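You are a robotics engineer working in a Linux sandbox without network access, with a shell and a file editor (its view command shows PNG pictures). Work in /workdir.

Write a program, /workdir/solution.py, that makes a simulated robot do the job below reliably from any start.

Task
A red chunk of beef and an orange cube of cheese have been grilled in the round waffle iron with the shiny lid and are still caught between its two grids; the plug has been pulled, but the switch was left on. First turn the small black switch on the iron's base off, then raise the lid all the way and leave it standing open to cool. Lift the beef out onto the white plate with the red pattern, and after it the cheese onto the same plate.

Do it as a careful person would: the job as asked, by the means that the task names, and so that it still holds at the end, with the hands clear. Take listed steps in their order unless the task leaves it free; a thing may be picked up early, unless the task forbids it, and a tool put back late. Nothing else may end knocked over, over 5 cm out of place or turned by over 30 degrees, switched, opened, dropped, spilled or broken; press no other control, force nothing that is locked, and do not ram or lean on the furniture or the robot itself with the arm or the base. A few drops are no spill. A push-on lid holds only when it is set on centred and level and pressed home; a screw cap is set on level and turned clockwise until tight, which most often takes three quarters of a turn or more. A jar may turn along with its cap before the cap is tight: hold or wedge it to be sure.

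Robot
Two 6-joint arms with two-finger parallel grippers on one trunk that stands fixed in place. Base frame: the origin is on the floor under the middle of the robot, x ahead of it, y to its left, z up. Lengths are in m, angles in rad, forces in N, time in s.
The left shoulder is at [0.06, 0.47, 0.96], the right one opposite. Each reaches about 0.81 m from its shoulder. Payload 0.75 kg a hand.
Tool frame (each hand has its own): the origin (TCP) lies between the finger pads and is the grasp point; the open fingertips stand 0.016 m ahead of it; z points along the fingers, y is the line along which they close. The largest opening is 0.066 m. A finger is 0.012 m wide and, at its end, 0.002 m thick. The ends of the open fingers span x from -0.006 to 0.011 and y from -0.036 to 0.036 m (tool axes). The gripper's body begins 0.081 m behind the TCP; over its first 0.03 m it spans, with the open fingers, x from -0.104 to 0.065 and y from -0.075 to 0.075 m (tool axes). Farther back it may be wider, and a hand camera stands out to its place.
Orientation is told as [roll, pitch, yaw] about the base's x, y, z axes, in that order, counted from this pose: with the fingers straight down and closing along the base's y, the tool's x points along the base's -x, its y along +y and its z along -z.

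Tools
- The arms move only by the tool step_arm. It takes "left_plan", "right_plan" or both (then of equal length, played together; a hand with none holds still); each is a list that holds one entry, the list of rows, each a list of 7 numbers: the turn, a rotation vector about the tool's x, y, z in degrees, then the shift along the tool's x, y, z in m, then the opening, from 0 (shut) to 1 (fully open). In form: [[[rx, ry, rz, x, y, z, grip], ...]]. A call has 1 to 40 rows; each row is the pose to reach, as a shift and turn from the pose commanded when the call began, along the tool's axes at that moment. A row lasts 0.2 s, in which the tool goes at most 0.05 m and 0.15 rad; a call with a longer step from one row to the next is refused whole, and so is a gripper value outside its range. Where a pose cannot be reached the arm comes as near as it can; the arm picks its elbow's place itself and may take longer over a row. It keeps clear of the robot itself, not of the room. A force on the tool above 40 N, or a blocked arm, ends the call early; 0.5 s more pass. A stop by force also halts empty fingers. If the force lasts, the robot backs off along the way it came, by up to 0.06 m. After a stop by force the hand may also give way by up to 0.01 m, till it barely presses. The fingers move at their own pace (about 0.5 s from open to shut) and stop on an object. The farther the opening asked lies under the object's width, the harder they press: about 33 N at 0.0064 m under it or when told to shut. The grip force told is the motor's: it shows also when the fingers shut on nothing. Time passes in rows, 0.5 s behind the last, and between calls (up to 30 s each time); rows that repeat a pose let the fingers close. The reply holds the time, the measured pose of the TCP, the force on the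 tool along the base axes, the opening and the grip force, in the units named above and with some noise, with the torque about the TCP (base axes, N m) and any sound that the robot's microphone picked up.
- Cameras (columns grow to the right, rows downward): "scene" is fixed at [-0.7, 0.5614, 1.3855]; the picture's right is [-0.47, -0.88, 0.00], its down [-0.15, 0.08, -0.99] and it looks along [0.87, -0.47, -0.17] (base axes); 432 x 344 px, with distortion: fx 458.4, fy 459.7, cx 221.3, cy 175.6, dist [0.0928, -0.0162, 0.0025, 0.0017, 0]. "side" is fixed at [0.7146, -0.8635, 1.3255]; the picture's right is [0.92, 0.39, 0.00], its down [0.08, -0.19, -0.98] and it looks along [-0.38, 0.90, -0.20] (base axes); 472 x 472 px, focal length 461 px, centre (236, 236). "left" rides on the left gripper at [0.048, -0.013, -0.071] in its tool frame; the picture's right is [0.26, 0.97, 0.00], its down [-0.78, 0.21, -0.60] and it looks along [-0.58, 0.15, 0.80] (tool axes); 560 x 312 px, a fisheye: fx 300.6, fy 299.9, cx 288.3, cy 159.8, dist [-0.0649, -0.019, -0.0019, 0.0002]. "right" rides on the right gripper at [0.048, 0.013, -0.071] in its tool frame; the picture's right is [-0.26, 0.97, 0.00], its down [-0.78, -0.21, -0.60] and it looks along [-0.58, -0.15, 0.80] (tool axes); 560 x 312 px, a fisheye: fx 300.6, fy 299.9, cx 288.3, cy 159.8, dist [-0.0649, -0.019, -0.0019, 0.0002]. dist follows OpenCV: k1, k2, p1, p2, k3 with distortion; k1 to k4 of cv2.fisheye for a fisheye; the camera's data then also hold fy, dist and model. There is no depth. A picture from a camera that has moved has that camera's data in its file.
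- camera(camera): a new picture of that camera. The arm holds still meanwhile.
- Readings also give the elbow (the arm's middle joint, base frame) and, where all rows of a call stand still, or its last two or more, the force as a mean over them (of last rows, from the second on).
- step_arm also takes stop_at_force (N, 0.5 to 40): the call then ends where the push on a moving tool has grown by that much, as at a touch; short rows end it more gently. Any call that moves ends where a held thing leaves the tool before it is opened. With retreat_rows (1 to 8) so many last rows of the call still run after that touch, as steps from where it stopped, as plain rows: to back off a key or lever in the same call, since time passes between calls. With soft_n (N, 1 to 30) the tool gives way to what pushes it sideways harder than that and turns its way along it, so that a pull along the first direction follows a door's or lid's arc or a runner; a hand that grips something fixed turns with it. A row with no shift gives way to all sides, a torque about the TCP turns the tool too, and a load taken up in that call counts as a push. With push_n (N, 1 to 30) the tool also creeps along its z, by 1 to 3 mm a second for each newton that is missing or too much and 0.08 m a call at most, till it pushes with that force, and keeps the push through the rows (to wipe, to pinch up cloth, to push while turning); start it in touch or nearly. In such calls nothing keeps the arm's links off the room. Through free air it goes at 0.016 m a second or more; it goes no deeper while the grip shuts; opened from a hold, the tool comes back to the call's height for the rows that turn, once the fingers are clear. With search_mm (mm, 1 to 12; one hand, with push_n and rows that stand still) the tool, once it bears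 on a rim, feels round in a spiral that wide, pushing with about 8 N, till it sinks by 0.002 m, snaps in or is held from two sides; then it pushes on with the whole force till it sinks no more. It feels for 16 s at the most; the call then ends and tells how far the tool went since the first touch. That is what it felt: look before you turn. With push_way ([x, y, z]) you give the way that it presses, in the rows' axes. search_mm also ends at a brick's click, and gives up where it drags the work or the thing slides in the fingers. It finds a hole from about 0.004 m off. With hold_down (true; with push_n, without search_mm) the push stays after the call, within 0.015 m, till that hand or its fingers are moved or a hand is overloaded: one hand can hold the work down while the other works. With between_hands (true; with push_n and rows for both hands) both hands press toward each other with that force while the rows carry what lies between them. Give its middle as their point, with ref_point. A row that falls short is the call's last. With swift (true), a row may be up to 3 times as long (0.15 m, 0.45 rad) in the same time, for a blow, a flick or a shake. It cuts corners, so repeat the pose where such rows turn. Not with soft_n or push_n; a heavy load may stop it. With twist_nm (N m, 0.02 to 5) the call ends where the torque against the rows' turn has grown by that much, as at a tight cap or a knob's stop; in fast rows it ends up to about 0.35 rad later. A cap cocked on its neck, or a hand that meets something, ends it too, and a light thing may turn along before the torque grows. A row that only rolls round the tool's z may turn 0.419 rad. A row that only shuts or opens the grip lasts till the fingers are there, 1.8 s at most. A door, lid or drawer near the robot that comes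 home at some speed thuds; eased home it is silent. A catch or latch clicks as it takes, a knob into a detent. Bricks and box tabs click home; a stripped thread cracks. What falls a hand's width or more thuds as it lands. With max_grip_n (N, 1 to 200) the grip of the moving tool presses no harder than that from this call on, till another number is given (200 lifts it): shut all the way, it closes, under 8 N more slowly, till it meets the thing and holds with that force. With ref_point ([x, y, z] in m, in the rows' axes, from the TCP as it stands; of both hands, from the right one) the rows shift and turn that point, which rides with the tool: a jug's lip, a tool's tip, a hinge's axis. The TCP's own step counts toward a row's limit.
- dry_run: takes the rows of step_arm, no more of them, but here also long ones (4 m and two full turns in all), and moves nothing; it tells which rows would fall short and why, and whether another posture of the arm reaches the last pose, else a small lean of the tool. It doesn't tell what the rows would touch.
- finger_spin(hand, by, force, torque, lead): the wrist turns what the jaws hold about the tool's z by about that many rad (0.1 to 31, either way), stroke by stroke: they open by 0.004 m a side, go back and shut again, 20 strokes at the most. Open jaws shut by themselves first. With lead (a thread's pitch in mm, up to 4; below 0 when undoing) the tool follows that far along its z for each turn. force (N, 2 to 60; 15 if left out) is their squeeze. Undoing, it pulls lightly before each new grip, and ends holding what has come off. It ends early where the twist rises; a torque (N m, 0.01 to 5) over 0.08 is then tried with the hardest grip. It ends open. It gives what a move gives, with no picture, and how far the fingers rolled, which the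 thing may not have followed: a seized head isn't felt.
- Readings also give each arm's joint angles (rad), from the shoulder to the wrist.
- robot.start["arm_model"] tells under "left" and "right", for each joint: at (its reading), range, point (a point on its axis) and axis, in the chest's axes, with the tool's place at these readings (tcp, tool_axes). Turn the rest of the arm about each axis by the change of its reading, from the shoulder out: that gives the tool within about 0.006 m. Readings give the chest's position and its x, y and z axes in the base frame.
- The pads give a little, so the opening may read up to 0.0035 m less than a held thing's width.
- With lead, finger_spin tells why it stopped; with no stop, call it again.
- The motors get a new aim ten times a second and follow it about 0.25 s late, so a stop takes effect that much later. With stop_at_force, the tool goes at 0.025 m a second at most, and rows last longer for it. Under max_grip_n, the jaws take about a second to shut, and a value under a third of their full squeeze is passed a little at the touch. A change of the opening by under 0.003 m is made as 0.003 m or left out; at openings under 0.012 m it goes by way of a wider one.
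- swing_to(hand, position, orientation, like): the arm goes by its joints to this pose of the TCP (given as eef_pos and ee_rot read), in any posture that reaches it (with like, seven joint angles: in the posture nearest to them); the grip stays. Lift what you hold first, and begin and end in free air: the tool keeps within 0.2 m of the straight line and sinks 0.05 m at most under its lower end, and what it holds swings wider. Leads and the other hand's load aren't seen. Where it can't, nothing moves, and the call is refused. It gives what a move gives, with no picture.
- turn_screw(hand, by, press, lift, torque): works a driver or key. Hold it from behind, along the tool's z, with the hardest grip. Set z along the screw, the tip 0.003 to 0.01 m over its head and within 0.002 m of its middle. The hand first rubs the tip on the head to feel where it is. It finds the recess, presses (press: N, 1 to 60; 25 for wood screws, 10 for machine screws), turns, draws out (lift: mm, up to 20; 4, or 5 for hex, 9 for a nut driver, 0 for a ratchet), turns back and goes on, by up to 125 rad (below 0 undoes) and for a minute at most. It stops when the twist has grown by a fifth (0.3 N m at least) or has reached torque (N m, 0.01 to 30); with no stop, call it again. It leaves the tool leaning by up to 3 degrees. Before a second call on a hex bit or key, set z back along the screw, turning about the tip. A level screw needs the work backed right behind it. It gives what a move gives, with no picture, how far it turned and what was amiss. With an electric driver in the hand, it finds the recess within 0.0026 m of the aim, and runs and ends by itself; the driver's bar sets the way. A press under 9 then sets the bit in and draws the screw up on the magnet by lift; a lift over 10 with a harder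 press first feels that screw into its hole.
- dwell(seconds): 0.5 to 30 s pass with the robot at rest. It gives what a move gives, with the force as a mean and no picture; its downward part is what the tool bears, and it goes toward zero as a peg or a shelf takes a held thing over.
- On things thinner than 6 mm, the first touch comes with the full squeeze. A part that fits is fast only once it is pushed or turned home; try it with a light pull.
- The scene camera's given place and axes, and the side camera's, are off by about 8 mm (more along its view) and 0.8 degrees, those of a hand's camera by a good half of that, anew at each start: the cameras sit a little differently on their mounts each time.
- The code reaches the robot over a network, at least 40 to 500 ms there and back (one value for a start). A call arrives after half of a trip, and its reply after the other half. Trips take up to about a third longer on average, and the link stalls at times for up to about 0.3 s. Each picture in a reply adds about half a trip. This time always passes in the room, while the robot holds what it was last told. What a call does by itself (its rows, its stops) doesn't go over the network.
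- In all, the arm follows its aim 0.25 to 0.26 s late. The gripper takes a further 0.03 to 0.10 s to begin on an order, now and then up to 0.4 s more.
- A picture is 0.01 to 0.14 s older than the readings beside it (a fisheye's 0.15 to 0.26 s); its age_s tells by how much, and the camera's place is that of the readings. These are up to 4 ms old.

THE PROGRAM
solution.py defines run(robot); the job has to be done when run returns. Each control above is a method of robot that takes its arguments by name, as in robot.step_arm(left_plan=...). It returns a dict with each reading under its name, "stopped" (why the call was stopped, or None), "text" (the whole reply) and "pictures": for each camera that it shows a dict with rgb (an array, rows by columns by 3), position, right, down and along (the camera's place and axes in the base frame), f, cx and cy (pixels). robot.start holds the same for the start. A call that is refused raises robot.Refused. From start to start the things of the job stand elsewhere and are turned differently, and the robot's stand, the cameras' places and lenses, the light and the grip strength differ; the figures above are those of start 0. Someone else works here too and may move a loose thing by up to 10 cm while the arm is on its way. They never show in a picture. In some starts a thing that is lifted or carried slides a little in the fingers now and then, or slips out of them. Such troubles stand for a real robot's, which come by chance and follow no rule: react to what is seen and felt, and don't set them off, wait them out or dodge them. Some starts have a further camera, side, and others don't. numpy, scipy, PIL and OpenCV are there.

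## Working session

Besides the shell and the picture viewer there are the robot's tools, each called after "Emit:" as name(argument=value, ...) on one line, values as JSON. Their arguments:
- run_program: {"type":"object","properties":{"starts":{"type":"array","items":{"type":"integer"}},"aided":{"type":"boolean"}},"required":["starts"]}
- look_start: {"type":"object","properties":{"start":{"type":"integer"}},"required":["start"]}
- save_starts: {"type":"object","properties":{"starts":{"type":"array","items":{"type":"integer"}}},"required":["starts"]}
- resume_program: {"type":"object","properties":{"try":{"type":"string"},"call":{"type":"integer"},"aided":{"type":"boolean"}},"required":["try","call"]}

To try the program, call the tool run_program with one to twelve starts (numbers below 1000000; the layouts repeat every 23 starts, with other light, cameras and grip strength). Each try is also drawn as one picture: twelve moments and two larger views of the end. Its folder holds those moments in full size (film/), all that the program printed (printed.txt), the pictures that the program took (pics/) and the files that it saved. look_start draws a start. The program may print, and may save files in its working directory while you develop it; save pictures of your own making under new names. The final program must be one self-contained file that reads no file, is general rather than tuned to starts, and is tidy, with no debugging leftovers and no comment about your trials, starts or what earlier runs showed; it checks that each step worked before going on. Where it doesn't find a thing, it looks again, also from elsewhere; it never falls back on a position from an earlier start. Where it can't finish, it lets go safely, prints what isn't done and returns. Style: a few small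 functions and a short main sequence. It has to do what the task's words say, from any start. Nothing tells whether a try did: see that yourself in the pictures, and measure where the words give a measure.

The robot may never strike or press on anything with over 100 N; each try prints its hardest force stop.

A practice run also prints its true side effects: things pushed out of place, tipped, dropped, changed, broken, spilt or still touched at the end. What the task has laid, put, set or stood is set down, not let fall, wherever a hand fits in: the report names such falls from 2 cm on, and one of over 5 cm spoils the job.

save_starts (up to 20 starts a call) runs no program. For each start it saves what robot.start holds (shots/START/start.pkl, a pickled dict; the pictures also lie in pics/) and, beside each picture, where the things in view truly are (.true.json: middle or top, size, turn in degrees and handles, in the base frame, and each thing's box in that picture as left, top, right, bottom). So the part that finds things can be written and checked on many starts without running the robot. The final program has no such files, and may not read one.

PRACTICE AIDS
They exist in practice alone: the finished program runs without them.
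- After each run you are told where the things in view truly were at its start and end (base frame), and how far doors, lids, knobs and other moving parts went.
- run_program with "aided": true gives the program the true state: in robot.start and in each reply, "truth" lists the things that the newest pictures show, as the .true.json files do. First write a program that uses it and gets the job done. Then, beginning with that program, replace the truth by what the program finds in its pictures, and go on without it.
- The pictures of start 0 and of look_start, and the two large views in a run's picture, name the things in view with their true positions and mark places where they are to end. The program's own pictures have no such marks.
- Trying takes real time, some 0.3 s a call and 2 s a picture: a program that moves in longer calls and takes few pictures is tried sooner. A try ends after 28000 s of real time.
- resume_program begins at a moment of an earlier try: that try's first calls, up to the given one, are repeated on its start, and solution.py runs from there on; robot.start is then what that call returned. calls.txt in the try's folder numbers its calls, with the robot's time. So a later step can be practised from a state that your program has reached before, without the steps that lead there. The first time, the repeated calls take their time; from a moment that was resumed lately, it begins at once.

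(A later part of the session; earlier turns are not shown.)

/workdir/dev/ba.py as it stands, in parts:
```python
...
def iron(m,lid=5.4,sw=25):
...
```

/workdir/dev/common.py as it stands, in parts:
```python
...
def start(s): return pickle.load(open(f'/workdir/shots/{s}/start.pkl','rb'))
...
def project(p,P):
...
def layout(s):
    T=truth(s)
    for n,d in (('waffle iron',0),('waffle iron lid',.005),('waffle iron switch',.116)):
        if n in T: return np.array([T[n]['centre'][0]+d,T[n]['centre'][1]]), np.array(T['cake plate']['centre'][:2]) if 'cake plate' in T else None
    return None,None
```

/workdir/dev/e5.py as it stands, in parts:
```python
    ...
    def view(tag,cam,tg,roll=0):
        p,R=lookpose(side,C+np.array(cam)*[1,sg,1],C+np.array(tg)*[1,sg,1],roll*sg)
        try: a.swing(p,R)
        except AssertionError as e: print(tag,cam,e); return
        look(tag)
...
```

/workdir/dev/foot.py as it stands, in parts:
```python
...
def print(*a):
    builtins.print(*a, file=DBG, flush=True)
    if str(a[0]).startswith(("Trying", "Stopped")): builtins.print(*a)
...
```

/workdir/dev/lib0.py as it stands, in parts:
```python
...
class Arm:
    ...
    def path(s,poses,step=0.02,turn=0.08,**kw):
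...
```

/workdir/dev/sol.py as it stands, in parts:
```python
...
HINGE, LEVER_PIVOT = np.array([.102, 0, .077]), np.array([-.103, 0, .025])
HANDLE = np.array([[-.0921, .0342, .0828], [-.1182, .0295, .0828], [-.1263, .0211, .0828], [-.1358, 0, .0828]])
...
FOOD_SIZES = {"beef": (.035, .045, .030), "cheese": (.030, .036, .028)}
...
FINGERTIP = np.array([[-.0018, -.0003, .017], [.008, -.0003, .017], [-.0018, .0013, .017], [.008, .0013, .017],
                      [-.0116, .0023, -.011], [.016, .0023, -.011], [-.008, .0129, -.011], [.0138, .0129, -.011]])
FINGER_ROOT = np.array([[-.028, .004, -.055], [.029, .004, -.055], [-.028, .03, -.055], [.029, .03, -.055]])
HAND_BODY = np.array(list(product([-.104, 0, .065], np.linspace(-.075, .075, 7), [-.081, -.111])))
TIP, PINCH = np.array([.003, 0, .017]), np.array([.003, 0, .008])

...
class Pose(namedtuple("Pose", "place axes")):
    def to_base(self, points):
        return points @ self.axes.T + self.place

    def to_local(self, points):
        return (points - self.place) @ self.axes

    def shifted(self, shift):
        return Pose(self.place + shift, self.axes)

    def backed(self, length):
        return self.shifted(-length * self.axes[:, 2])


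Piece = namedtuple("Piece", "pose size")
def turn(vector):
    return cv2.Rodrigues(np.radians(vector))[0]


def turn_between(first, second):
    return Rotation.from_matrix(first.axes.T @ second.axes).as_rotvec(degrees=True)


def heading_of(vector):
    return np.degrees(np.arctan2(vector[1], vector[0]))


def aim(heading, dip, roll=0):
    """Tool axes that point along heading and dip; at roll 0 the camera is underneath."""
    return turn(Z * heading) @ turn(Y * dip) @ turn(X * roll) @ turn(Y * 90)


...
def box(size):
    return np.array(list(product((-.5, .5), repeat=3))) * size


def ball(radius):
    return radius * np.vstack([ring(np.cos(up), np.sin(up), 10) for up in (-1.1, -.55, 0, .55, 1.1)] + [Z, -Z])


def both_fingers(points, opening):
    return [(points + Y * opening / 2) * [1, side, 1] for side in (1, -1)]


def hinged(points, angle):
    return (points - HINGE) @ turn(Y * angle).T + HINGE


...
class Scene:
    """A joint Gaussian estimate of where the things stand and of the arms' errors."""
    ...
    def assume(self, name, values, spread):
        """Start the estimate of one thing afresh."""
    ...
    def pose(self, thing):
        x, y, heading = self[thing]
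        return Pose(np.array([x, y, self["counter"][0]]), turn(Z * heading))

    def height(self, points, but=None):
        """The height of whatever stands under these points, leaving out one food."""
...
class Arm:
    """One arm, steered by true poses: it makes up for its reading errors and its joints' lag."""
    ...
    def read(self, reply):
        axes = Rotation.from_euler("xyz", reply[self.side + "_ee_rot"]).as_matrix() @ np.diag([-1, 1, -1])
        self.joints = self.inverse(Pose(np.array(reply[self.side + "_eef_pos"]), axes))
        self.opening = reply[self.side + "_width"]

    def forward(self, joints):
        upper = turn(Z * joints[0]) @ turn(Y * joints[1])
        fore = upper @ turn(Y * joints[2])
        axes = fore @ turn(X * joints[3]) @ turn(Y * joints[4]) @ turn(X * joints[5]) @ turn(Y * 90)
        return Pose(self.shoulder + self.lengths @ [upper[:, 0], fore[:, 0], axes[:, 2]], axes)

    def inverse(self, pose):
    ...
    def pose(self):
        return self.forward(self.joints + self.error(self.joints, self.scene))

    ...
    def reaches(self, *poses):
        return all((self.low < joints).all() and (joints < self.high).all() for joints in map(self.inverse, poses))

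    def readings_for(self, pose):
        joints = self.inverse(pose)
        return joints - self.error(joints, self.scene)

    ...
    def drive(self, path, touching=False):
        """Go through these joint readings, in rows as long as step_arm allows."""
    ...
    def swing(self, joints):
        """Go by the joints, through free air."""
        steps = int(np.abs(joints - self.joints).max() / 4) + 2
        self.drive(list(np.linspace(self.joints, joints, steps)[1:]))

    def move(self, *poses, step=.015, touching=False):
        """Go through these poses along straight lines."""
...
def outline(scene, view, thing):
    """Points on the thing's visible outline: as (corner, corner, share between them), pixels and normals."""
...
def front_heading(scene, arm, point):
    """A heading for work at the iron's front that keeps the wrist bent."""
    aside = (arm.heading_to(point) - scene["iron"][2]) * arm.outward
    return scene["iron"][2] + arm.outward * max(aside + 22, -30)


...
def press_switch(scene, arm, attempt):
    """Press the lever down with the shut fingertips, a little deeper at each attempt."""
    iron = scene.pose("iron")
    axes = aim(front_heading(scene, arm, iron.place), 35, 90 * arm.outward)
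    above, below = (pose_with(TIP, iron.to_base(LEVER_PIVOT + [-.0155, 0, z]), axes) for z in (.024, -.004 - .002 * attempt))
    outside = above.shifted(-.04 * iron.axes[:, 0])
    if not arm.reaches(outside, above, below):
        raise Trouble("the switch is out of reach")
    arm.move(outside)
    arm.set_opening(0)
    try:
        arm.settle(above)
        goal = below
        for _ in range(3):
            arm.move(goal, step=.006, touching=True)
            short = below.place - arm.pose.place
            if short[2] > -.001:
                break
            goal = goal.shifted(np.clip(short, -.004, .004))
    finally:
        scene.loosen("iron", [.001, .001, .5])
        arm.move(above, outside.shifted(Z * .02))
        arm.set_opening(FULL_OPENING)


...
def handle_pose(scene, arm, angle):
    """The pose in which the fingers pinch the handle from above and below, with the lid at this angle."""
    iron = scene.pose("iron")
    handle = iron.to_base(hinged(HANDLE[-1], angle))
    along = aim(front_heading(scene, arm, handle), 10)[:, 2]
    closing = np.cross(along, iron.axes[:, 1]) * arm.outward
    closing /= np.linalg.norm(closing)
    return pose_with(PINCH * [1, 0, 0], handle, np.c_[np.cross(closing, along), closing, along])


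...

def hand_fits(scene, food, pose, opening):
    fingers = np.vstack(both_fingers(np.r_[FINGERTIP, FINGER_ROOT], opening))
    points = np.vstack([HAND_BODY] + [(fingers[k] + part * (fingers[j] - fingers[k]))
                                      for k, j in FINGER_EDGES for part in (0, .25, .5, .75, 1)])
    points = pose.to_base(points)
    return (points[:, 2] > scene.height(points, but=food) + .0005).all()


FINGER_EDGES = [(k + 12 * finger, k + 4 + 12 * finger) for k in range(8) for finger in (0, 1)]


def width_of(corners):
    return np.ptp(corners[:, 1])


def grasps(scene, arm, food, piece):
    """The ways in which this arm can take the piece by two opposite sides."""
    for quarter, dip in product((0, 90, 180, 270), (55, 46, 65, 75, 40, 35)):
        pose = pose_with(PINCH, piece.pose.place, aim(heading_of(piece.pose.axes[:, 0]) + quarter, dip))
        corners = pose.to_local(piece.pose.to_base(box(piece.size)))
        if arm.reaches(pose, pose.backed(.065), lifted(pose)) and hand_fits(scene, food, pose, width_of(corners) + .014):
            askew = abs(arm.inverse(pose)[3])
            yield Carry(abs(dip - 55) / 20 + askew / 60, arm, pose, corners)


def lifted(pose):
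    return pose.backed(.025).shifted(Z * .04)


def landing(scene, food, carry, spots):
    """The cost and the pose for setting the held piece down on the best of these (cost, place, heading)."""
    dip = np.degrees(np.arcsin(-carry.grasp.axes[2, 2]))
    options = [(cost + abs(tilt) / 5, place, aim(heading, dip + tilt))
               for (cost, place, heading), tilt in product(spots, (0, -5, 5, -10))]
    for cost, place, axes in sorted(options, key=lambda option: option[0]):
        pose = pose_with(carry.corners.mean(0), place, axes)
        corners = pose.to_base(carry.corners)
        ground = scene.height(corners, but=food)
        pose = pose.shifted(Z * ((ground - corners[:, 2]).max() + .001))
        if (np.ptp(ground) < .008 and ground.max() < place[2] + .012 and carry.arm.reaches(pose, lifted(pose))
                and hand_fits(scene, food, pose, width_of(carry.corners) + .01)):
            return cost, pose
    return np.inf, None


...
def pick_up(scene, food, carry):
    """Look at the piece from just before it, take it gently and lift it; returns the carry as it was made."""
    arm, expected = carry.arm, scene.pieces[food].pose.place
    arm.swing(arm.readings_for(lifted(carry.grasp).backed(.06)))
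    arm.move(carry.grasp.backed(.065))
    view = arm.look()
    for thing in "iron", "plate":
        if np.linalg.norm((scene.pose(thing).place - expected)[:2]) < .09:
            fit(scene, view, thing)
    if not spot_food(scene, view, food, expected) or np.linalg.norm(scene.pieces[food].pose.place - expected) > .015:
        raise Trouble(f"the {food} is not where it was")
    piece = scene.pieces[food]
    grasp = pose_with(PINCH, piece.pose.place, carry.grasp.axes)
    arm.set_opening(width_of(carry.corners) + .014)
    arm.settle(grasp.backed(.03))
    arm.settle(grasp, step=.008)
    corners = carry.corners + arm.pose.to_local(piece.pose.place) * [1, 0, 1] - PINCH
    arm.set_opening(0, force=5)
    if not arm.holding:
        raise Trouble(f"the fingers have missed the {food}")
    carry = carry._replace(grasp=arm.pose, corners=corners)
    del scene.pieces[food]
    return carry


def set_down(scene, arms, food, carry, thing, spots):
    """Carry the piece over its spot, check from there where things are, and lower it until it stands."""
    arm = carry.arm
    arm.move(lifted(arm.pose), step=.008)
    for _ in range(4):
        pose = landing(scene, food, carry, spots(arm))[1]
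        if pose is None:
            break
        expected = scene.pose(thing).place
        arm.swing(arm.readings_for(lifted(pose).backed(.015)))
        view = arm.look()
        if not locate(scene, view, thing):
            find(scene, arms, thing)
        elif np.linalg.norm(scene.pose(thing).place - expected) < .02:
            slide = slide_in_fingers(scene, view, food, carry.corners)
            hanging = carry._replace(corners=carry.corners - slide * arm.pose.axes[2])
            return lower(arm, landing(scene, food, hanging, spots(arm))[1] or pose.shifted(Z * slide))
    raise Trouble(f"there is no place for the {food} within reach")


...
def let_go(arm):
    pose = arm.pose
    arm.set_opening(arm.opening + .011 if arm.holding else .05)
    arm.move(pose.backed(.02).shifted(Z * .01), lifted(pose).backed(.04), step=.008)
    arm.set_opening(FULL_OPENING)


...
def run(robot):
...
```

```bash
cd /workdir/dev; python - <<'E'
import re
s=open('sol.py').read()
s=s.replace("along = aim(front_heading(scene, arm, handle), 10)[:, 2]","along = aim(front_heading(scene, arm, handle), 10 - angle / 7)[:, 2]")
open('sol.py','w').write(s)
E
cat > mock.py <<'E'
"""kinematic mock: python mock.py starts... [dx dy plate shift via env]"""
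import sys,os; sys.path.insert(0,'.')
import sol
from sol import *
import common
np.set_printoptions(linewidth=200,suppress=True)
VERB=int(os.environ.get('V',0))
class Mock:
    class Refused(Exception): pass
    def __init__(s,n,shift=(0,0),ishift=(0,0,0)):
        s.start=common.start(n); i,p=common.layout(n)
        s.iron=np.r_[i,0]+ishift; s.cx=i[0]; s.plate=p+shift; s.lid=5.4; s.lever=25
        I=Pose(np.r_[s.iron[:2],.9],turn(Z*s.iron[2]))
        s.food={'beef':Piece(Pose(I.to_base(np.array([-.001,-.033,.065])),I.axes),np.array(FOOD_SIZES['beef'])),'cheese':Piece(Pose(I.to_base(np.array([-.002,.032,.064])),I.axes),np.array(FOOD_SIZES['cheese']))}
        s.k={d:Arm(s,d,Scene(.9)) for d in ('left','right')}; s.q={d:s.k[d].joints for d in s.k}; s.w={d:.066 for d in s.k}; s.held={}; s.calls=0; s.rows=0; s.clear={}; s.phase=''; s.notes=[]; s.onlid=False
    def truth(s):
        sc=Scene(.9); sc.assume('iron',s.iron,0); sc.assume('plate',[*s.plate,0],0); return sc
    def points(s,d,q):
        k=s.k[d]; T=k.forward(q)
        f=np.vstack(both_fingers(np.r_[FINGERTIP,FINGER_ROOT],s.w[d])); E=[(a+12*n,a+4+12*n) for a in range(8) for n in (0,1)]
        fing=T.to_base(np.vstack([f[a]+t*(f[b]-f[a]) for a,b in E for t in (0,.25,.5,.75,1)]))
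        body=T.to_base(np.r_[HAND_BODY,box([.03,.04,.03])+[.055,-.013*k.outward,-.075]])
        up=turn(Z*q[0])@turn(Y*q[1]); el=k.shoulder+k.lengths[0]*up[:,0]; wr=T.backed(.2).place
        links=np.vstack([c+ball(.035) for c in np.r_[np.linspace(el,wr,6),np.linspace(wr,T.backed(.13).place,3)]])
        out={'fing':fing,'body':body,'link':links}
        if d in s.held: n,rel=s.held[d]; out['food']=T.to_base(rel.to_base(box(s.food[n].size)))
        return out
    def check(s,d,q):
        I=Pose(np.r_[s.iron[:2],.9],turn(Z*s.iron[2]))
        for part,P in s.points(d,q).items():
            L=I.to_local(P); r=np.hypot(L[:,0],L[:,1]); pl=np.hypot(*(P[:,:2]-s.plate).T)
            c={'counter':np.maximum(P[:,2]-.9,s.cx-.18-P[:,0]),'cabinet':np.maximum(1.33-P[:,2],s.cx+.19-P[:,0]),'back':np.maximum(P[:,2]-1.1,s.cx+.2-P[:,0]),
               'iron':np.maximum(np.maximum(r-.097,L[:,2]-.072),np.minimum(.081-r,L[:,2]-.05)),'plate':np.maximum(pl-.09,L[:,2]-np.interp(pl,[.05,.09],[.005,.022]))}
            H=hinged(L,-s.lid); c['lid']=np.maximum(np.hypot(H[:,0],H[:,1])-.094,np.maximum(.0715-H[:,2],H[:,2]-.103))
            hp=np.vstack([np.linspace(a,b,5)*[1,sg,1] for a,b in zip(HANDLE,HANDLE[1:]) for sg in (1,-1)])
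            if not(s.phase=='raise_lid' and part=='fing'): c['handle']=np.linalg.norm(H[:,None]-hp,axis=2).min(1)-.0064
            held=[h[0] for h in s.held.values()]
            for n,pc in s.food.items():
                if n not in held and not(part=='fing' and s.w[d]<.05 and np.linalg.norm(s.k[d].forward(q).place-pc.pose.place)<.02): c[n]=(np.abs(pc.pose.to_local(P))-pc.size/2).max(1)
            o='left' if d=='right' else 'right'; O=np.vstack(list(s.points(o,s.q[o]).values()))[::5]
            c['other']=np.linalg.norm(P[::5,None]-O,axis=2).min(1)
            for ob,v in c.items():
                key=(s.phase,part,ob); s.clear[key]=min(s.clear.get(key,9),v.min())
    def step_arm(s,left_plan=None,right_plan=None,max_grip_n=None):
        d='left' if left_plan else 'right'; rows=(left_plan or right_plan)[0]; k=s.k[d]; o=k.forward(s.q[d]); s.calls+=1; s.rows+=len(rows); last=o
        for r in rows:
            T=Pose(o.to_base(np.array(r[3:6])),o.axes@turn(np.array(r[:3])))
            if np.linalg.norm(T.place-last.place)>.05 or np.linalg.norm(turn_between(T,last))>8.59: s.notes.append('LONG ROW '+s.phase)
            q=k.inverse(T)
            if (q<k.low-3).any() or (q>k.high+3).any(): s.notes.append('LIMIT %s %s'%(s.phase,q.round()))
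            if s.onlid: v=Pose(np.r_[s.iron[:2],.9],turn(Z*s.iron[2])).to_local(T.to_base(PINCH*[1,0,0]))-HINGE; s.lid=np.degrees(np.arctan2(v[2],-v[0]))-1.4
            s.q[d]=q; s.check(d,q); last=T
        w=rows[-1][6]*.066
        if w==0 and d not in s.held:
            if s.phase=='raise_lid': w=.012; s.onlid=True
            for n,pc in s.food.items():
                if np.linalg.norm(pc.pose.place-T.place)<.015: s.held[d]=(n,Pose(T.to_local(pc.pose.place),T.axes.T@pc.pose.axes))
            if s.phase=='press_switch': s.lever=-25
        if d in s.held:
            n,rel=s.held[d]; s.food[n]=Piece(Pose(T.to_base(rel.place),T.axes@rel.axes),s.food[n].size)
            if w>0:
                del s.held[d]; P=s.food[n].pose; s.notes.append('%s %s q%s tilt %.0f at plate%s'%(d[0],n,s.q[d].round().astype(int),np.degrees(np.arccos(min(1,P.axes[2,2]))),((P.place-[*s.plate,.9])*1000).round().astype(int)))
                s.food[n]=Piece(Pose(P.place,turn(Z*heading_of(P.axes[:,0]))),s.food[n].size)
            else: w=np.ptp(rel.to_base(box(s.food[n].size))[:,1])
        if w>.02: s.onlid=False
        s.w[d]=w
        if VERB: print(s.phase,d[0],len(rows),T.place.round(3),s.q[d].round().astype(int),round(w,3))
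        return {d+'_eef_pos':T.place,d+'_ee_rot':Rotation.from_matrix(T.axes@np.diag([-1,1,-1])).as_euler('xyz'),d+'_width':w,'stopped':None}
    def camera(s,camera):
        s.calls+=1; return s.start
M=None
Arm.trail=lambda s,j,w: np.zeros(6); Arm.error=lambda s,j,sc: np.zeros(6); Arm.learn_lag=lambda s,t: None
def fit(scene,view,thing):
    if thing=='fingers': return True
    t=M.truth(); t.slots=dict(t.slots); t.assume('lid',[M.lid],0)
    for n in ('mount',): t.assume((view.arm.side,n),np.zeros(6),0)
    n=len(outline(t,view,thing)[1])
    if VERB: print('    view',thing,n)
    if n<60: return False
    scene.assume(thing,t[thing],.001); scene.assume('lid',[M.lid],1); scene.assume('lever',[M.lever],1); return True
def spot_food(scene,view,food,near):
    if view is None: return False
    pc=M.food[food]; u=view.project(view.camera(scene).to_local(pc.pose.to_base(box(pc.size))))
    if np.linalg.norm((pc.pose.place-near)[:2])>.14 or (u<0).any() or (u>[560,312]).any(): return False
    scene.pieces[food]=pc; return True
sol.fit=fit; sol.scan=lambda *a:None; sol.spot_food=spot_food; sol.slide_in_fingers=lambda *a:0
def wrap(n):
    f=getattr(sol,n)
    def g(*a,**k):
        old=M.phase; M.phase=n
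        try: return f(*a,**k)
        finally: M.phase=old
    setattr(sol,n,g)
for n in "find_iron switch_is_off press_switch lid_is_open raise_lid find_plate pick_up set_down let_go is_served".split(): wrap(n)
def trial(n,shift=(0,0),ishift=(0,0,0)):
    global M
    M=Mock(n,shift,ishift); import time; t=time.time(); sol.run(M)
    lim=lambda k: .0 if k[1] in('fing','food') and k[0] in('pick_up','set_down','let_go','press_switch') and k[2] in('iron','plate','beef','cheese','counter') else .012
    print('==',n,np.round(shift,2),'calls',M.calls,'rows',M.rows,'cpu %.0f'%(time.time()-t),'|',' | '.join(dict.fromkeys(M.notes)))
    bad={'/'.join(k):round(v*1000) for k,v in M.clear.items() if v<lim(k)}
    if bad: print('     tight',bad)
if __name__=='__main__':
    for n in sys.argv[1:]: trial(int(n))
E
V=1 python mock.py 1
```

```text
find_iron l 7 [0.406 0.262 1.143] [-28 -74  57  -7  98   6] 0.066
    view iron 164
find_iron l 13 [0.361 0.184 1.149] [-48 -78  63  10  88 -43] 0.066
    view iron 141
find_iron l 20 [0.443 0.292 1.12 ] [-18 -75  65 -15  87  35] 0.066
    view iron 172
find_iron l 10 [0.43  0.232 1.092] [-31 -76  72  -4  75  -2] 0.066
    view iron 164
switch_is_off l 18 [0.376 0.243 1.041] [-56 -92 115  65  47  15] 0.066
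    view iron 150
    view iron 150
press_switch l 7 [0.379 0.179 0.959] [-59 -76 114  78  41 -19] 0.066
press_switch l 1 [0.379 0.179 0.959] [-59 -76 114  78  41 -19] 0.0
press_switch l 3 [0.419 0.179 0.959] [-53 -73 109  79  36 -16] 0.0
press_switch l 5 [0.419 0.179 0.931] [-53 -69 111  86  35 -25] 0.0
press_switch l 5 [0.379 0.179 0.979] [-59 -79 112  73  42 -13] 0.0
press_switch l 1 [0.379 0.179 0.979] [-59 -79 112  73  42 -13] 0.066
switch_is_off l 8 [0.376 0.243 1.041] [-56 -92 115  65  47  15] 0.066
    view iron 150
    view iron 150
raise_lid l 1 [0.376 0.243 1.041] [-56 -92 115  65  47  15] 0.066
    view iron 150
raise_lid l 18 [0.351 0.197 1.017] [-65 -84 130 117  55 -54] 0.066
raise_lid l 1 [0.351 0.197 1.017] [-65 -84 130 117  55 -54] 0.046
raise_lid l 3 [0.389 0.186 1.01 ] [-58 -79 125 123  51 -57] 0.046
raise_lid l 3 [0.417 0.177 1.005] [-54 -74 121 127  49 -59] 0.046
raise_lid l 1 [0.417 0.177 1.005] [-54 -74 121 127  49 -59] 0.012
raise_lid l 40 [0.652 0.177 1.215] [-35 -53  53  95  31  -4] 0.012
raise_lid l 6 [0.704 0.177 1.21 ] [-33 -41  35  88  30   5] 0.012
raise_lid l 1 [0.704 0.177 1.21 ] [-33 -41  35  88  30   5] 0.048
raise_lid l 1 [0.7   0.177 1.213] [-33 -42  36  88  31   5] 0.048
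raise_lid l 6 [0.624 0.18  1.207] [-38 -58  63 104  37 -15] 0.048
raise_lid l 1 [0.624 0.18  1.207] [-38 -58  63 104  37 -15] 0.066
lid_is_open l 33 [0.394 0.351 1.186] [ -5 -97  82 -27  76  40] 0.066
    view iron 186
find_plate l 11 [0.369 0.105 1.171] [-47 -68  47  -7  86   7] 0.066
    view plate 77
find_plate l 3 [0.372 0.12  1.147] [-45 -72  57  -8  80   7] 0.066
    view plate 77
is_served l 6 [0.457 0.241 1.133] [-27 -62  42  -7 101   5] 0.066
    view iron 189
pick_up l 20 [0.551 0.216 1.067] [-12 -49  48 -49  82  82] 0.066
pick_up l 4 [0.551 0.201 1.014] [-13 -47  55 -51  75  88] 0.066
    view iron 149
pick_up l 1 [0.551 0.201 1.014] [-13 -47  55 -51  75  88] 0.049
pick_up l 3 [0.551 0.174 0.992] [-16 -45  56 -51  71  88] 0.049
pick_up l 4 [0.551 0.151 0.972] [-19 -43  55 -52  68  88] 0.049
pick_up l 1 [0.551 0.151 0.972] [-19 -43  55 -52  68  88] 0.035
set_down l 8 [0.551 0.17  1.029] [-17 -46  50 -50  75  82] 0.035
set_down l 21 [ 0.531 -0.067  0.993] [-49 -35  40   0  30   0] 0.035
let_go l 1 [ 0.531 -0.067  0.993] [-49 -35  40   0  30   0] 0.046
let_go l 13 [ 0.496 -0.027  1.07 ] [-49 -50  52   0  33   0] 0.046
let_go l 1 [ 0.496 -0.027  1.07 ] [-49 -50  52   0  33   0] 0.066Traceback (most recent call last):
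  File "/workdir/dev/mock.py", line 103, in <module>
    for n in sys.argv[1:]: trial(int(n))
                           ~~~~~^^^^^^^^
  File "/workdir/dev/mock.py", line 97, in trial
    M=Mock(n,shift,ishift); import time; t=time.time(); sol.run(M)
                                                        ~~~~~~~^^^
  File "/workdir/dev/sol.py", line 957, in run
    achieve(lambda: is_served(scene, arms, food, trace), lambda _: carry_once(scene, arms, food, trace), 7)
    ~~~~~~~^^^^^^^^^^^^^^^^^^^^^^^^^^^^^^^^^^^^^^^^^^^^^^^^^^^^^^^^^^^^^^^^^^^^^^^^^^^^^^^^^^^^^^^^^^^^^^^^
  File "/workdir/dev/sol.py", line 938, in achieve
    act(attempt)
    ~~~^^^^^^^^^
  File "/workdir/dev/sol.py", line 957, in <lambda>
    achieve(lambda: is_served(scene, arms, food, trace), lambda _: carry_once(scene, arms, food, trace), 7)
                                                                   ~~~~~~~~~~^^^^^^^^^^^^^^^^^^^^^^^^^^
  File "/workdir/dev/sol.py", line 910, in carry_once
    set_down(scene, arms, food, carry, thing, spots)
    ~~~~~~~~^^^^^^^^^^^^^^^^^^^^^^^^^^^^^^^^^^^^^^^^
  File "/workdir/dev/mock.py", line 91, in g
    try: return f(*a,**k)
                ~^^^^^^^^
  File "/workdir/dev/sol.py", line 881, in set_down
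    if not locate(scene, view, thing):
           ~~~~~~^^^^^^^^^^^^^^^^^^^^
  File "/workdir/dev/sol.py", line 491, in locate
    if scene.cov[scene.slots[thing][0], scene.slots[thing][0]] < .03 ** 2 and fit(scene, view, thing):
                                                                              ~~~^^^^^^^^^^^^^^^^^^^^
  File "/workdir/dev/mock.py", line 77, in fit
    n=len(outline(t,view,thing)[1])
          ~~~~~~~^^^^^^^^^^^^^^
  File "/workdir/dev/sol.py", line 395, in outline
    solids = [camera.to_local(part) for part in parts + view.blinds(scene) * (thing != "fingers")]
                                                        ~~~~~~~~~~~^^^^^^^
  File "/workdir/dev/sol.py", line 377, in blinds
    parts = both_fingers(np.r_[FINGERTIP, FINGER_ROOT], self.opening) + [box([.045] * 3) + PINCH] * self.holding
                                                                        ~~~~~~~~~~~~~~~~~~~~~~~~~~^~~~~~~~~~~~~~
TypeError: can't multiply sequence by non-int of type 'numpy.bool'
```

```bash
cd /workdir/dev; sed -i 's/self.opening = reply\[self.side + "_width"\]/self.opening = float(reply[self.side + "_width"])/' sol.py; (python mock.py 0 1 2 3 4 5 6 7 8 9 10 11 > a.txt 2>&1 &  python mock.py 12 13 14 15 16 17 18 19 20 21 22 > b.txt 2>&1; wait); cat a.txt b.txt | cut -c1-420
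```

```text
Still running in the background as job /tmp/bash_jobs.1000/7e72eace7601 (pid 2272).
```

```bash
cd /workdir/dev; cat a.txt b.txt | cut -c1-420; ps aux | grep mock | head
```

```text
agent     2300  0.0  0.0   4320  2592 ?        S    11:00   0:00 grep mock
```

```bash
cd /workdir/dev; pkill -f mock.py; sleep 1; export OMP_NUM_THREADS=1 OPENBLAS_NUM_THREADS=1; timeout 300 python -u -m cProfile -s cumtime mock.py 1 | head -45 | cut -c1-400
```

```text
Trying again: there is no place for the beef within reach
Trying again: there is no place for the beef within reach
Trying again: there is no place for the beef within reach
Trying again: there is no place for the beef within reach
Trying again: there is no place for the beef within reach
Trying again: there is no place for the beef within reach
Trying again: there is no place for the beef within reach
Stopped: it has not worked in 7 attempts. Not done: serve the beef, serve the cheese.
== 1 [0 0] calls 439 rows 2382 cpu 128 | l beef q[-19 -43  55 -52  68  88] tilt 0 at plate[  9 226  65]
     tight {'switch_is_off/fing/handle': -1, 'press_switch/fing/handle': 5, 'raise_lid/fing/lid': 3, 'pick_up/body/iron': 0, 'pick_up/body/cheese': 2, 'set_down/fing/iron': -5, 'set_down/body/iron': 2, 'set_down/body/cheese': 9, 'set_down/food/iron': -6, '/fing/iron': 5, '/fing/cheese': 5, '/body/iron': 3, '/body/cheese': 2, '/food/iron': 0, 'let_go/body/iron': 3, 'let_go/body/cheese': 2, 'let_go/
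         37018365 function calls (36999335 primitive calls) in 129.948 seconds

   Ordered by: cumulative time

   ncalls  tottime  percall  cumtime  percall filename:lineno(function)
    511/1    0.013    0.000  130.028  130.028 {built-in method builtins.exec}
        1    0.000    0.000  130.028  130.028 mock.py:1(<module>)
        1    0.001    0.001  128.440  128.440 mock.py:95(trial)
        1    0.000    0.000  128.422  128.422 sol.py:944(run)
        3    0.004    0.001  124.708   41.569 sol.py:931(achieve)
      239    0.143    0.001  119.040    0.498 sol.py:280(drive)
      274    0.031    0.000  118.558    0.433 sol.py:267(send)
      274    0.250    0.001  116.971    0.427 mock.py:44(step_arm)
       36    0.003    0.000  113.873    3.163 mock.py:89(g)
     2382    7.809    0.003  113.647    0.048 mock.py:28(check)
        7    0.000    0.000  110.823   15.832 sol.py:957(<lambda>)
        7    0.001    0.000  110.823   15.832 sol.py:902(carry_once)
      174    0.008    0.000  100.411    0.577 sol.py:295(swing)
    11194    9.315    0.001   93.452    0.008 mock.py:18(points)
        7    0.010    0.001   82.127   11.732 sol.py:870(set_down)
      298    0.260    0.001   72.667    0.244 sol.py:329(look_at)
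   100760    5.612    0.000   72.416    0.001 sol.py:91(ball)
      162    0.010    0.000   68.028    0.420 sol.py:575(sweep)
   503818    8.945    0.000   63.407    0.000 sol.py:82(ring)
       29    0.003    0.000   61.699    2.128 sol.py:617(find)
   549009   26.276    0.000   36.429    0.000 _index_tricks_impl.py:344(__getitem__)
   581811   14.679    0.000   22.395    0.000 function_base.py:26(linspace)
       65    0.013    0.000   18.959    0.292 sol.py:300(move)
        7    0.001    0.000    9.958    1.423 sol.py:845(pick_up)
   279333    7.911    0.000    7.911    0.000 {method 'reduce' of 'numpy.ufunc' objects}
   152529    2.200    0.000    7.092    0.000 shape_base.py:220(vstack)
        8    0.001    0.000    6.690    0.836 sol.py:923(is_served)
        8    0.001    0.000    6.688    0.836 sol.py:636(find_food)
        7    0.000    0.000    4.823    0.689 sol.py:895(let_go)
   155391    3.315    0.000    4.760    0.000 shape_base.py:80(atleast_2d)
```

```bash
cd /workdir/dev; python - <<'E'
s=open('sol.py').read()
s=s.replace('''        """Go by the joints, through free air."""
        steps = int(np.abs(joints - self.joints).max() / 4) + 2
        self.drive(list(np.linspace(self.joints, joints, steps)[1:]))
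''','''        """Go by the joints through free air, in a low arch."""
        travel = np.abs(joints - self.joints).max()
        parts = np.linspace(0, 1, int(travel / 4) + 2)[1:]
        path = self.joints + np.outer(parts, joints - self.joints)
        path[:, 1] -= min(4, travel / 8) * np.sin(np.pi * parts)
        self.drive(list(path))
''')
s=s.replace("outside = above.shifted(-.04 * iron.axes[:, 0])","outside = above.shifted(iron.axes @ [-.06, 0, .01])")
s=s.replace("arm.move(above, outside.shifted(Z * .02))","arm.move(above, outside)")
s=s.replace('''    fingers = np.vstack(both_fingers(np.r_[FINGERTIP, FINGER_ROOT], opening))
    points = np.vstack([HAND_BODY] + [(fingers[k] + part * (fingers[j] - fingers[k]))
                                      for k, j in FINGER_EDGES for part in (0, .25, .5, .75, 1)])
    points = pose.to_base(points)
    return (points[:, 2] > scene.height(points, but=food) + .0005).all()


FINGER_EDGES = [(k + 12 * finger, k + 4 + 12 * finger) for k in range(8) for finger in (0, 1)]
''','''    """Whether the fingers and, with more room, the hand's body stay clear of all but this food."""
    fingers, body = pose.to_base(np.vstack(both_fingers(FINGER_EDGES, opening))), pose.to_base(HAND_BODY)
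    return all((points[:, 2] > scene.height(points, but=food) + room).all() for points, room in ((fingers, .0005), (body, .004)))
''')
s=s.replace('''HAND_BODY = np.array(list(product([-.104, 0, .065], np.linspace(-.075, .075, 7), [-.081, -.111])))
''','''FINGER_EDGES = np.vstack(np.linspace(FINGERTIP, np.r_[FINGERTIP[4:], FINGER_ROOT], 5))
HAND_BODY = np.array(list(product([-.104, 0, .065], np.linspace(-.075, .075, 7), [-.081, -.111]))
                     + list(product([.062], [-.03, 0, .03], [-.064])))
''')
s=s.replace('''    options = [(cost + abs(tilt) / 5, place, aim(heading, dip + tilt))
               for (cost, place, heading), tilt in product(spots, (0, -5, 5, -10))]''','''    options = [(cost + (tilt / 9) ** 2, place, aim(heading, dip + tilt))
               for (cost, place, heading), tilt in product(spots, (0, -5, 5, -10, -15))]''')
open('sol.py','w').write(s)
s=open('mock.py').read()
s=s.replace("links=np.vstack([c+ball(.035) for c in np.r_[np.linspace(el,wr,6),np.linspace(wr,T.backed(.13).place,3)]])","links=(np.r_[np.linspace(el,wr,6),np.linspace(wr,T.backed(.13).place,3)][:,None]+BALL).reshape(-1,3)")
s=s.replace("VERB=int","BALL=ball(.035)[::2]; HP=np.vstack([np.linspace(a,b,5)*[1,sg,1] for a,b in zip(HANDLE,HANDLE[1:]) for sg in (1,-1)])\nVERB=int")
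s=s.replace("            hp=np.vstack([np.linspace(a,b,5)*[1,sg,1] for a,b in zip(HANDLE,HANDLE[1:]) for sg in (1,-1)])\n","            hp=HP\n")
s=s.replace("            o='left' if d=='right' else 'right'; O=np.vstack(list(s.points(o,s.q[o]).values()))[::5]\n","")
s=s.replace("        for part,P in s.points(d,q).items():","        o='left' if d=='right' else 'right'; O=np.vstack(list(s.points(o,s.q[o]).values()))[::5]\n        for part,P in s.points(d,q).items():")
s=s.replace("        f=np.vstack(both_fingers(np.r_[FINGERTIP,FINGER_ROOT],s.w[d])); E=[(a+12*n,a+4+12*n) for a in range(8) for n in (0,1)]\n        fing=T.to_base(np.vstack([f[a]+t*(f[b]-f[a]) for a,b in E for t in (0,.25,.5,.75,1)]))\n","        fing=T.to_base(np.vstack(both_fingers(FINGER_EDGES,s.w[d])))\n")
s=s.replace("np.r_[HAND_BODY,box([.03,.04,.03])+[.055,-.013*k.outward,-.075]]","HAND_BODY")
s=s.replace("if n<60: return False","if view.holding: M.notes.append('n=%d'%n)\n    if n<30: return False")
open('mock.py','w').write(s)
E
cat > all.sh <<'E'
#!/bin/bash
export OMP_NUM_THREADS=1 OPENBLAS_NUM_THREADS=1
timeout 500 python -u mock.py 0 1 2 3 4 5 6 7 8 9 10 11 > a.txt 2>&1 &
timeout 500 python -u mock.py 12 13 14 15 16 17 18 19 20 21 22 > b.txt 2>&1; wait; cat a.txt b.txt | cut -c1-${1:-330}
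E
chmod +x all.sh; export OMP_NUM_THREADS=1; timeout 200 python -u mock.py 1 2 12 | cut -c1-700
```

```text
== 1 [0 0] calls 76 rows 439 cpu 10 | n=53 | l beef q[-51 -19  17   2  49  -4] tilt 0 at plate[-20 -18  21] | n=46 | l cheese q[-46 -24  23  -2  51   4] tilt 5 at plate[ 9 35 25]
     tight {'raise_lid/fing/lid': 3, 'pick_up/body/iron': 9, 'pick_up/body/cheese': 9, 'set_down/body/iron': 0, 'set_down/body/plate': 10, 'set_down/body/cheese': 12, 'let_go/body/iron': -4, 'let_go/body/plate': 10}
== 2 [0 0] calls 79 rows 466 cpu 6 | n=52 | r beef q[ -5 -88 123   0  20   0] tilt 0 at plate[21 -2 21] | n=54 | r cheese q[ -5 -96 131   0  20   0] tilt 0 at plate[-20   2  20]
     tight {'raise_lid/fing/lid': 2}
== 12 [0 0] calls 97 rows 644 cpu 15 | LIMIT set_down [-51. -30.   8.  38. 113. -85.] | LIMIT set_down [-51. -27.   4.  38. 116. -87.] | LIMIT set_down [-51. -24.   0.  39. 119. -89.] | n=72 | LIMIT set_down [-51. -28.   8.  38. 116. -92.] | l beef q[ -49  -36   37   34   98 -102] tilt 0 at plate[-59 324  66] | LIMIT let_go [-51. -28.   9.  37. 115. -93.] | LIMIT let_go [-52. -24.   0.  39. 120. -89.] | LIMIT let_go [-52. -25.   0.  39. 120. -89.] | LIMIT let_go [-52. -25.   0.  39. 121. -89.] | LIMIT let_go [-53. -26.   0.  40. 121. -89.] | LIMIT is_served [-52. -28.   2.  38. 121. -85.] | LIMIT is_served [-51. -31.   4.  36. 120. -81.] | LIMIT is_served [-50. -33.   6.  34. 119. -77.] | LI
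     tight {'raise_lid/fing/lid': 3, 'set_down/body/counter': 7, 'set_down/body/lid': 11, 'let_go/body/counter': 7}
```

```bash
cd /workdir/dev; python - <<'E'
s=open('sol.py').read()
a=s.index('def hand_fits('); b=s.index('def width_of(')
s=s[:a]+'''def lifted(pose):
    return pose.backed(.035).shifted(Z * .04)


def withdrawn(pose):
    return lifted(pose).backed(.05)


def can_work(scene, arm, food, pose, opening):
    """Whether the arm can go to this pose and back without touching anything but this food."""
    way = pose, pose.backed(.03), pose.backed(.065), lifted(pose), withdrawn(pose)
    parts = (np.vstack(both_fingers(FINGER_EDGES, opening)), .0005), (HAND_BODY, .005)
    placed = ((step.to_base(points), room) for step, (points, room) in product(way, parts))
    return arm.reaches(*way) and all((points[:, 2] > scene.height(points, food) + room).all() for points, room in placed)


'''+s[b:]
s=s.replace('''def lifted(pose):
    return pose.backed(.025).shifted(Z * .04)


''','')
s=s.replace("if arm.reaches(pose, pose.backed(.065), lifted(pose)) and hand_fits(scene, food, pose, width_of(corners) + .014):","if can_work(scene, arm, food, pose, width_of(corners) + .014):")
s=s.replace('''        if (np.ptp(ground) < .008 and ground.max() < place[2] + .012 and carry.arm.reaches(pose, lifted(pose))
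                and hand_fits(scene, food, pose, width_of(carry.corners) + .01)):''','''        level = np.ptp(ground) < .008 and ground.max() < place[2] + .012
        if level and can_work(scene, carry.arm, food, pose, width_of(carry.corners) + .01):''')
s=s.replace("arm.swing(arm.readings_for(lifted(carry.grasp).backed(.06)))","arm.swing(arm.readings_for(withdrawn(carry.grasp)))")
s=s.replace("arm.swing(arm.readings_for(lifted(pose).backed(.015)))","arm.swing(arm.readings_for(lifted(pose)))")
s=s.replace("lifted(pose).backed(.04), step=.008)","withdrawn(pose), step=.008)")
open('sol.py','w').write(s)
s=open('mock.py').read()
s=s.replace("s.notes.append('LIMIT %s %s'%(s.phase,q.round()))","s.notes.append('LIMIT %s %s'%(s.phase,np.flatnonzero((q<k.low-3)|(q>k.high+3))))")
s=s.replace("s.notes.append('%s %s q%s tilt %.0f at plate%s'%(d[0],n,s.q[d].round().astype(int),np.degrees(np.arccos(min(1,P.axes[2,2]))),((P.place-[*s.plate,.9])*1000).round().astype(int)))","s.notes.append('%s%s %s e%d dip%d t%.0f %s'%(d[0],n[0],s.g,s.q[d][2],np.degrees(np.arcsin(-T.axes[2,2])),np.degrees(np.arccos(min(1,P.axes[2,2]))),','.join('%d'%x for x in (P.place-[*s.plate,.9])*1000)))")
s=s.replace("T.axes.T@pc.pose.axes))\n","T.axes.T@pc.pose.axes)); s.g='h%d e%d'%(heading_of(T.axes[:,2]),s.q[d][2])\n")
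s=s.replace("if view.holding: M.notes.append('n=%d'%n)","if view.holding and n<40: M.notes.append('n=%d'%n)")
s=s.replace("else .012\n","else .0 if k==('raise_lid','fing','lid') else .008\n")
open('mock.py','w').write(s)
E
./all.sh
```

```text
== 0 [0 0] calls 76 rows 424 cpu 6 | lb h0 e65 e38 dip55 t0 14,-15,21 | lc h0 e73 e57 dip55 t0 -13,14,20
== 1 [0 0] calls 76 rows 450 cpu 14 | lb h-90 e51 e16 dip46 t0 -20,-17,21 | LIMIT set_down [2] | lc h-90 e54 e15 dip55 t0 -1,39,25
     tight {'set_down/body/iron': -1, 'let_go/body/iron': -2}
== 2 [0 0] calls 79 rows 470 cpu 7 | rb h0 e91 e123 dip55 t0 20,-1,20 | rc h0 e79 e130 dip55 t0 -19,1,19
== 3 [0 0] calls 76 rows 474 cpu 7 | lb h0 e89 e40 dip55 t0 10,-17,20 | lc h0 e101 e58 dip55 t0 -10,17,19
== 4 [0 0] calls 76 rows 473 cpu 12 | lb h-90 e61 e23 dip35 t10 -18,-19,24 | LIMIT set_down [2] | lc h-90 e63 e14 dip40 t5 17,25,21
     tight {'set_down/body/plate': 3, 'let_go/body/plate': 3}
== 5 [0 0] calls 76 rows 447 cpu 8 | lb h-90 e61 e17 dip45 t0 13,-15,21 | lc h0 e86 e31 dip54 t0 -16,18,20
== 6 [0 0] calls 76 rows 431 cpu 7 | lb h0 e78 e27 dip50 t5 12,-16,22 | lc h0 e86 e42 dip55 t0 -12,15,19
== 7 [0 0] calls 76 rows 437 cpu 6 | lb h0 e81 e32 dip54 t0 11,-17,21 | lc h0 e91 e53 dip54 t0 -11,16,19
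== 8 [0 0] calls 76 rows 455 cpu 12 | lb h-90 e68 e21 dip40 t5 -23,-12,22 | lc h0 e91 e16 dip46 t0 21,23,21
     tight {'pick_up/body/iron': 3, 'set_down/body/plate': 3, 'let_go/body/plate': 3}
== 9 [0 0] calls 76 rows 483 cpu 9 | lb h-90 e93 e27 dip41 t5 9,-18,22 | lc h0 e101 e28 dip55 t0 -11,22,19
== 10 [0 0] calls 76 rows 465 cpu 12 | lb h-90 e57 e26 dip40 t5 -20,-17,22 | lc h-90 e58 e18 dip49 t5 6,31,23
     tight {'set_down/body/plate': 4, 'let_go/body/plate': 4}
== 11 [0 0] calls 76 rows 478 cpu 8 | lb h0 e89 e36 dip55 t0 9,-18,21 | lc h0 e101 e55 dip55 t0 -9,17,20
Trying again: no arm can bring the cheese to the plate
Trying again: no arm can bring the cheese to the plate
Trying again: no arm can bring the cheese to the plate
Trying again: no arm can bring the cheese to the plate
Trying again: no arm can bring the cheese to the plate
Trying again: no arm can bring the cheese to the plate
Trying again: no arm can bring the cheese to the plate
Stopped: it has not worked in 7 attempts. Not done: serve the cheese.
== 12 [0 0] calls 92 rows 520 cpu 255 | lb h0 e71 e84 dip55 t0 -58,324,65 | rb h55 e13 e106 dip25 t10 -36,9,30
     tight {'set_down/fing/cheese': -2, 'set_down/body/counter': 7, 'let_go/fing/cheese': -2, 'let_go/body/counter': 7}
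== 13 [0 0] calls 89 rows 476 cpu 6 | rb h0 e92 e86 dip55 t0 19,-8,20 | rc h0 e88 e97 dip55 t0 -18,7,19
== 14 [0 0] calls 96 rows 590 cpu 35 | rb h90 e29 e92 dip45 t5 18,9,22 | lc h0 e64 e66 dip55 t0 -48,289,64 | rc h51 e29 e95 dip54 t0 -22,-11,19
== 15 [0 0] calls 76 rows 445 cpu 7 | lb h-90 e57 e20 dip45 t0 12,-16,21 | lc h0 e80 e33 dip54 t0 -15,19,20
== 16 [0 0] calls 76 rows 461 cpu 10 | LIMIT set_down [2] | lb h-90 e75 e15 dip46 t0 -24,-12,20 | lc h-90 e78 e17 dip49 t5 15,24,21
== 17 [0 0] calls 76 rows 457 cpu 11 | LIMIT set_down [2] | lb h-90 e75 e13 dip46 t0 12,-16,21 | lc h0 e84 e29 dip55 t0 -26,11,20
     tight {'set_down/body/iron': -1, 'let_go/body/iron': -3}
== 18 [0 0] calls 77 rows 461 cpu 8 | rb h0 e90 e129 dip55 t0 20,5,21 | rc h90 e79 e136 dip55 t0 -19,-5,20
== 19 [0 0] calls 76 rows 470 cpu 12 | lb h-89 e75 e24 dip36 t10 -30,0,27 | LIMIT set_down [2] | lc h-89 e86 e13 dip40 t0 19,27,22
== 20 [0 0] calls 76 rows 473 cpu 7 | lb h0 e89 e24 dip55 t0 8,-19,20 | lc h0 e101 e48 dip55 t0 -8,18,19
== 21 [0 0] calls 76 rows 459 cpu 11 | lb h-90 e68 e17 dip46 t0 -21,-16,20 | lc h-90 e70 e19 dip49 t5 10,27,21
== 22 [0 0] calls 76 rows 455 cpu 11 | lb h-90 e68 e24 dip41 t5 -22,-14,22 | lc h-90 e70 e16 dip50 t5 10,30,23
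     tight {'set_down/body/plate': 4, 'let_go/body/plate': 4}
```

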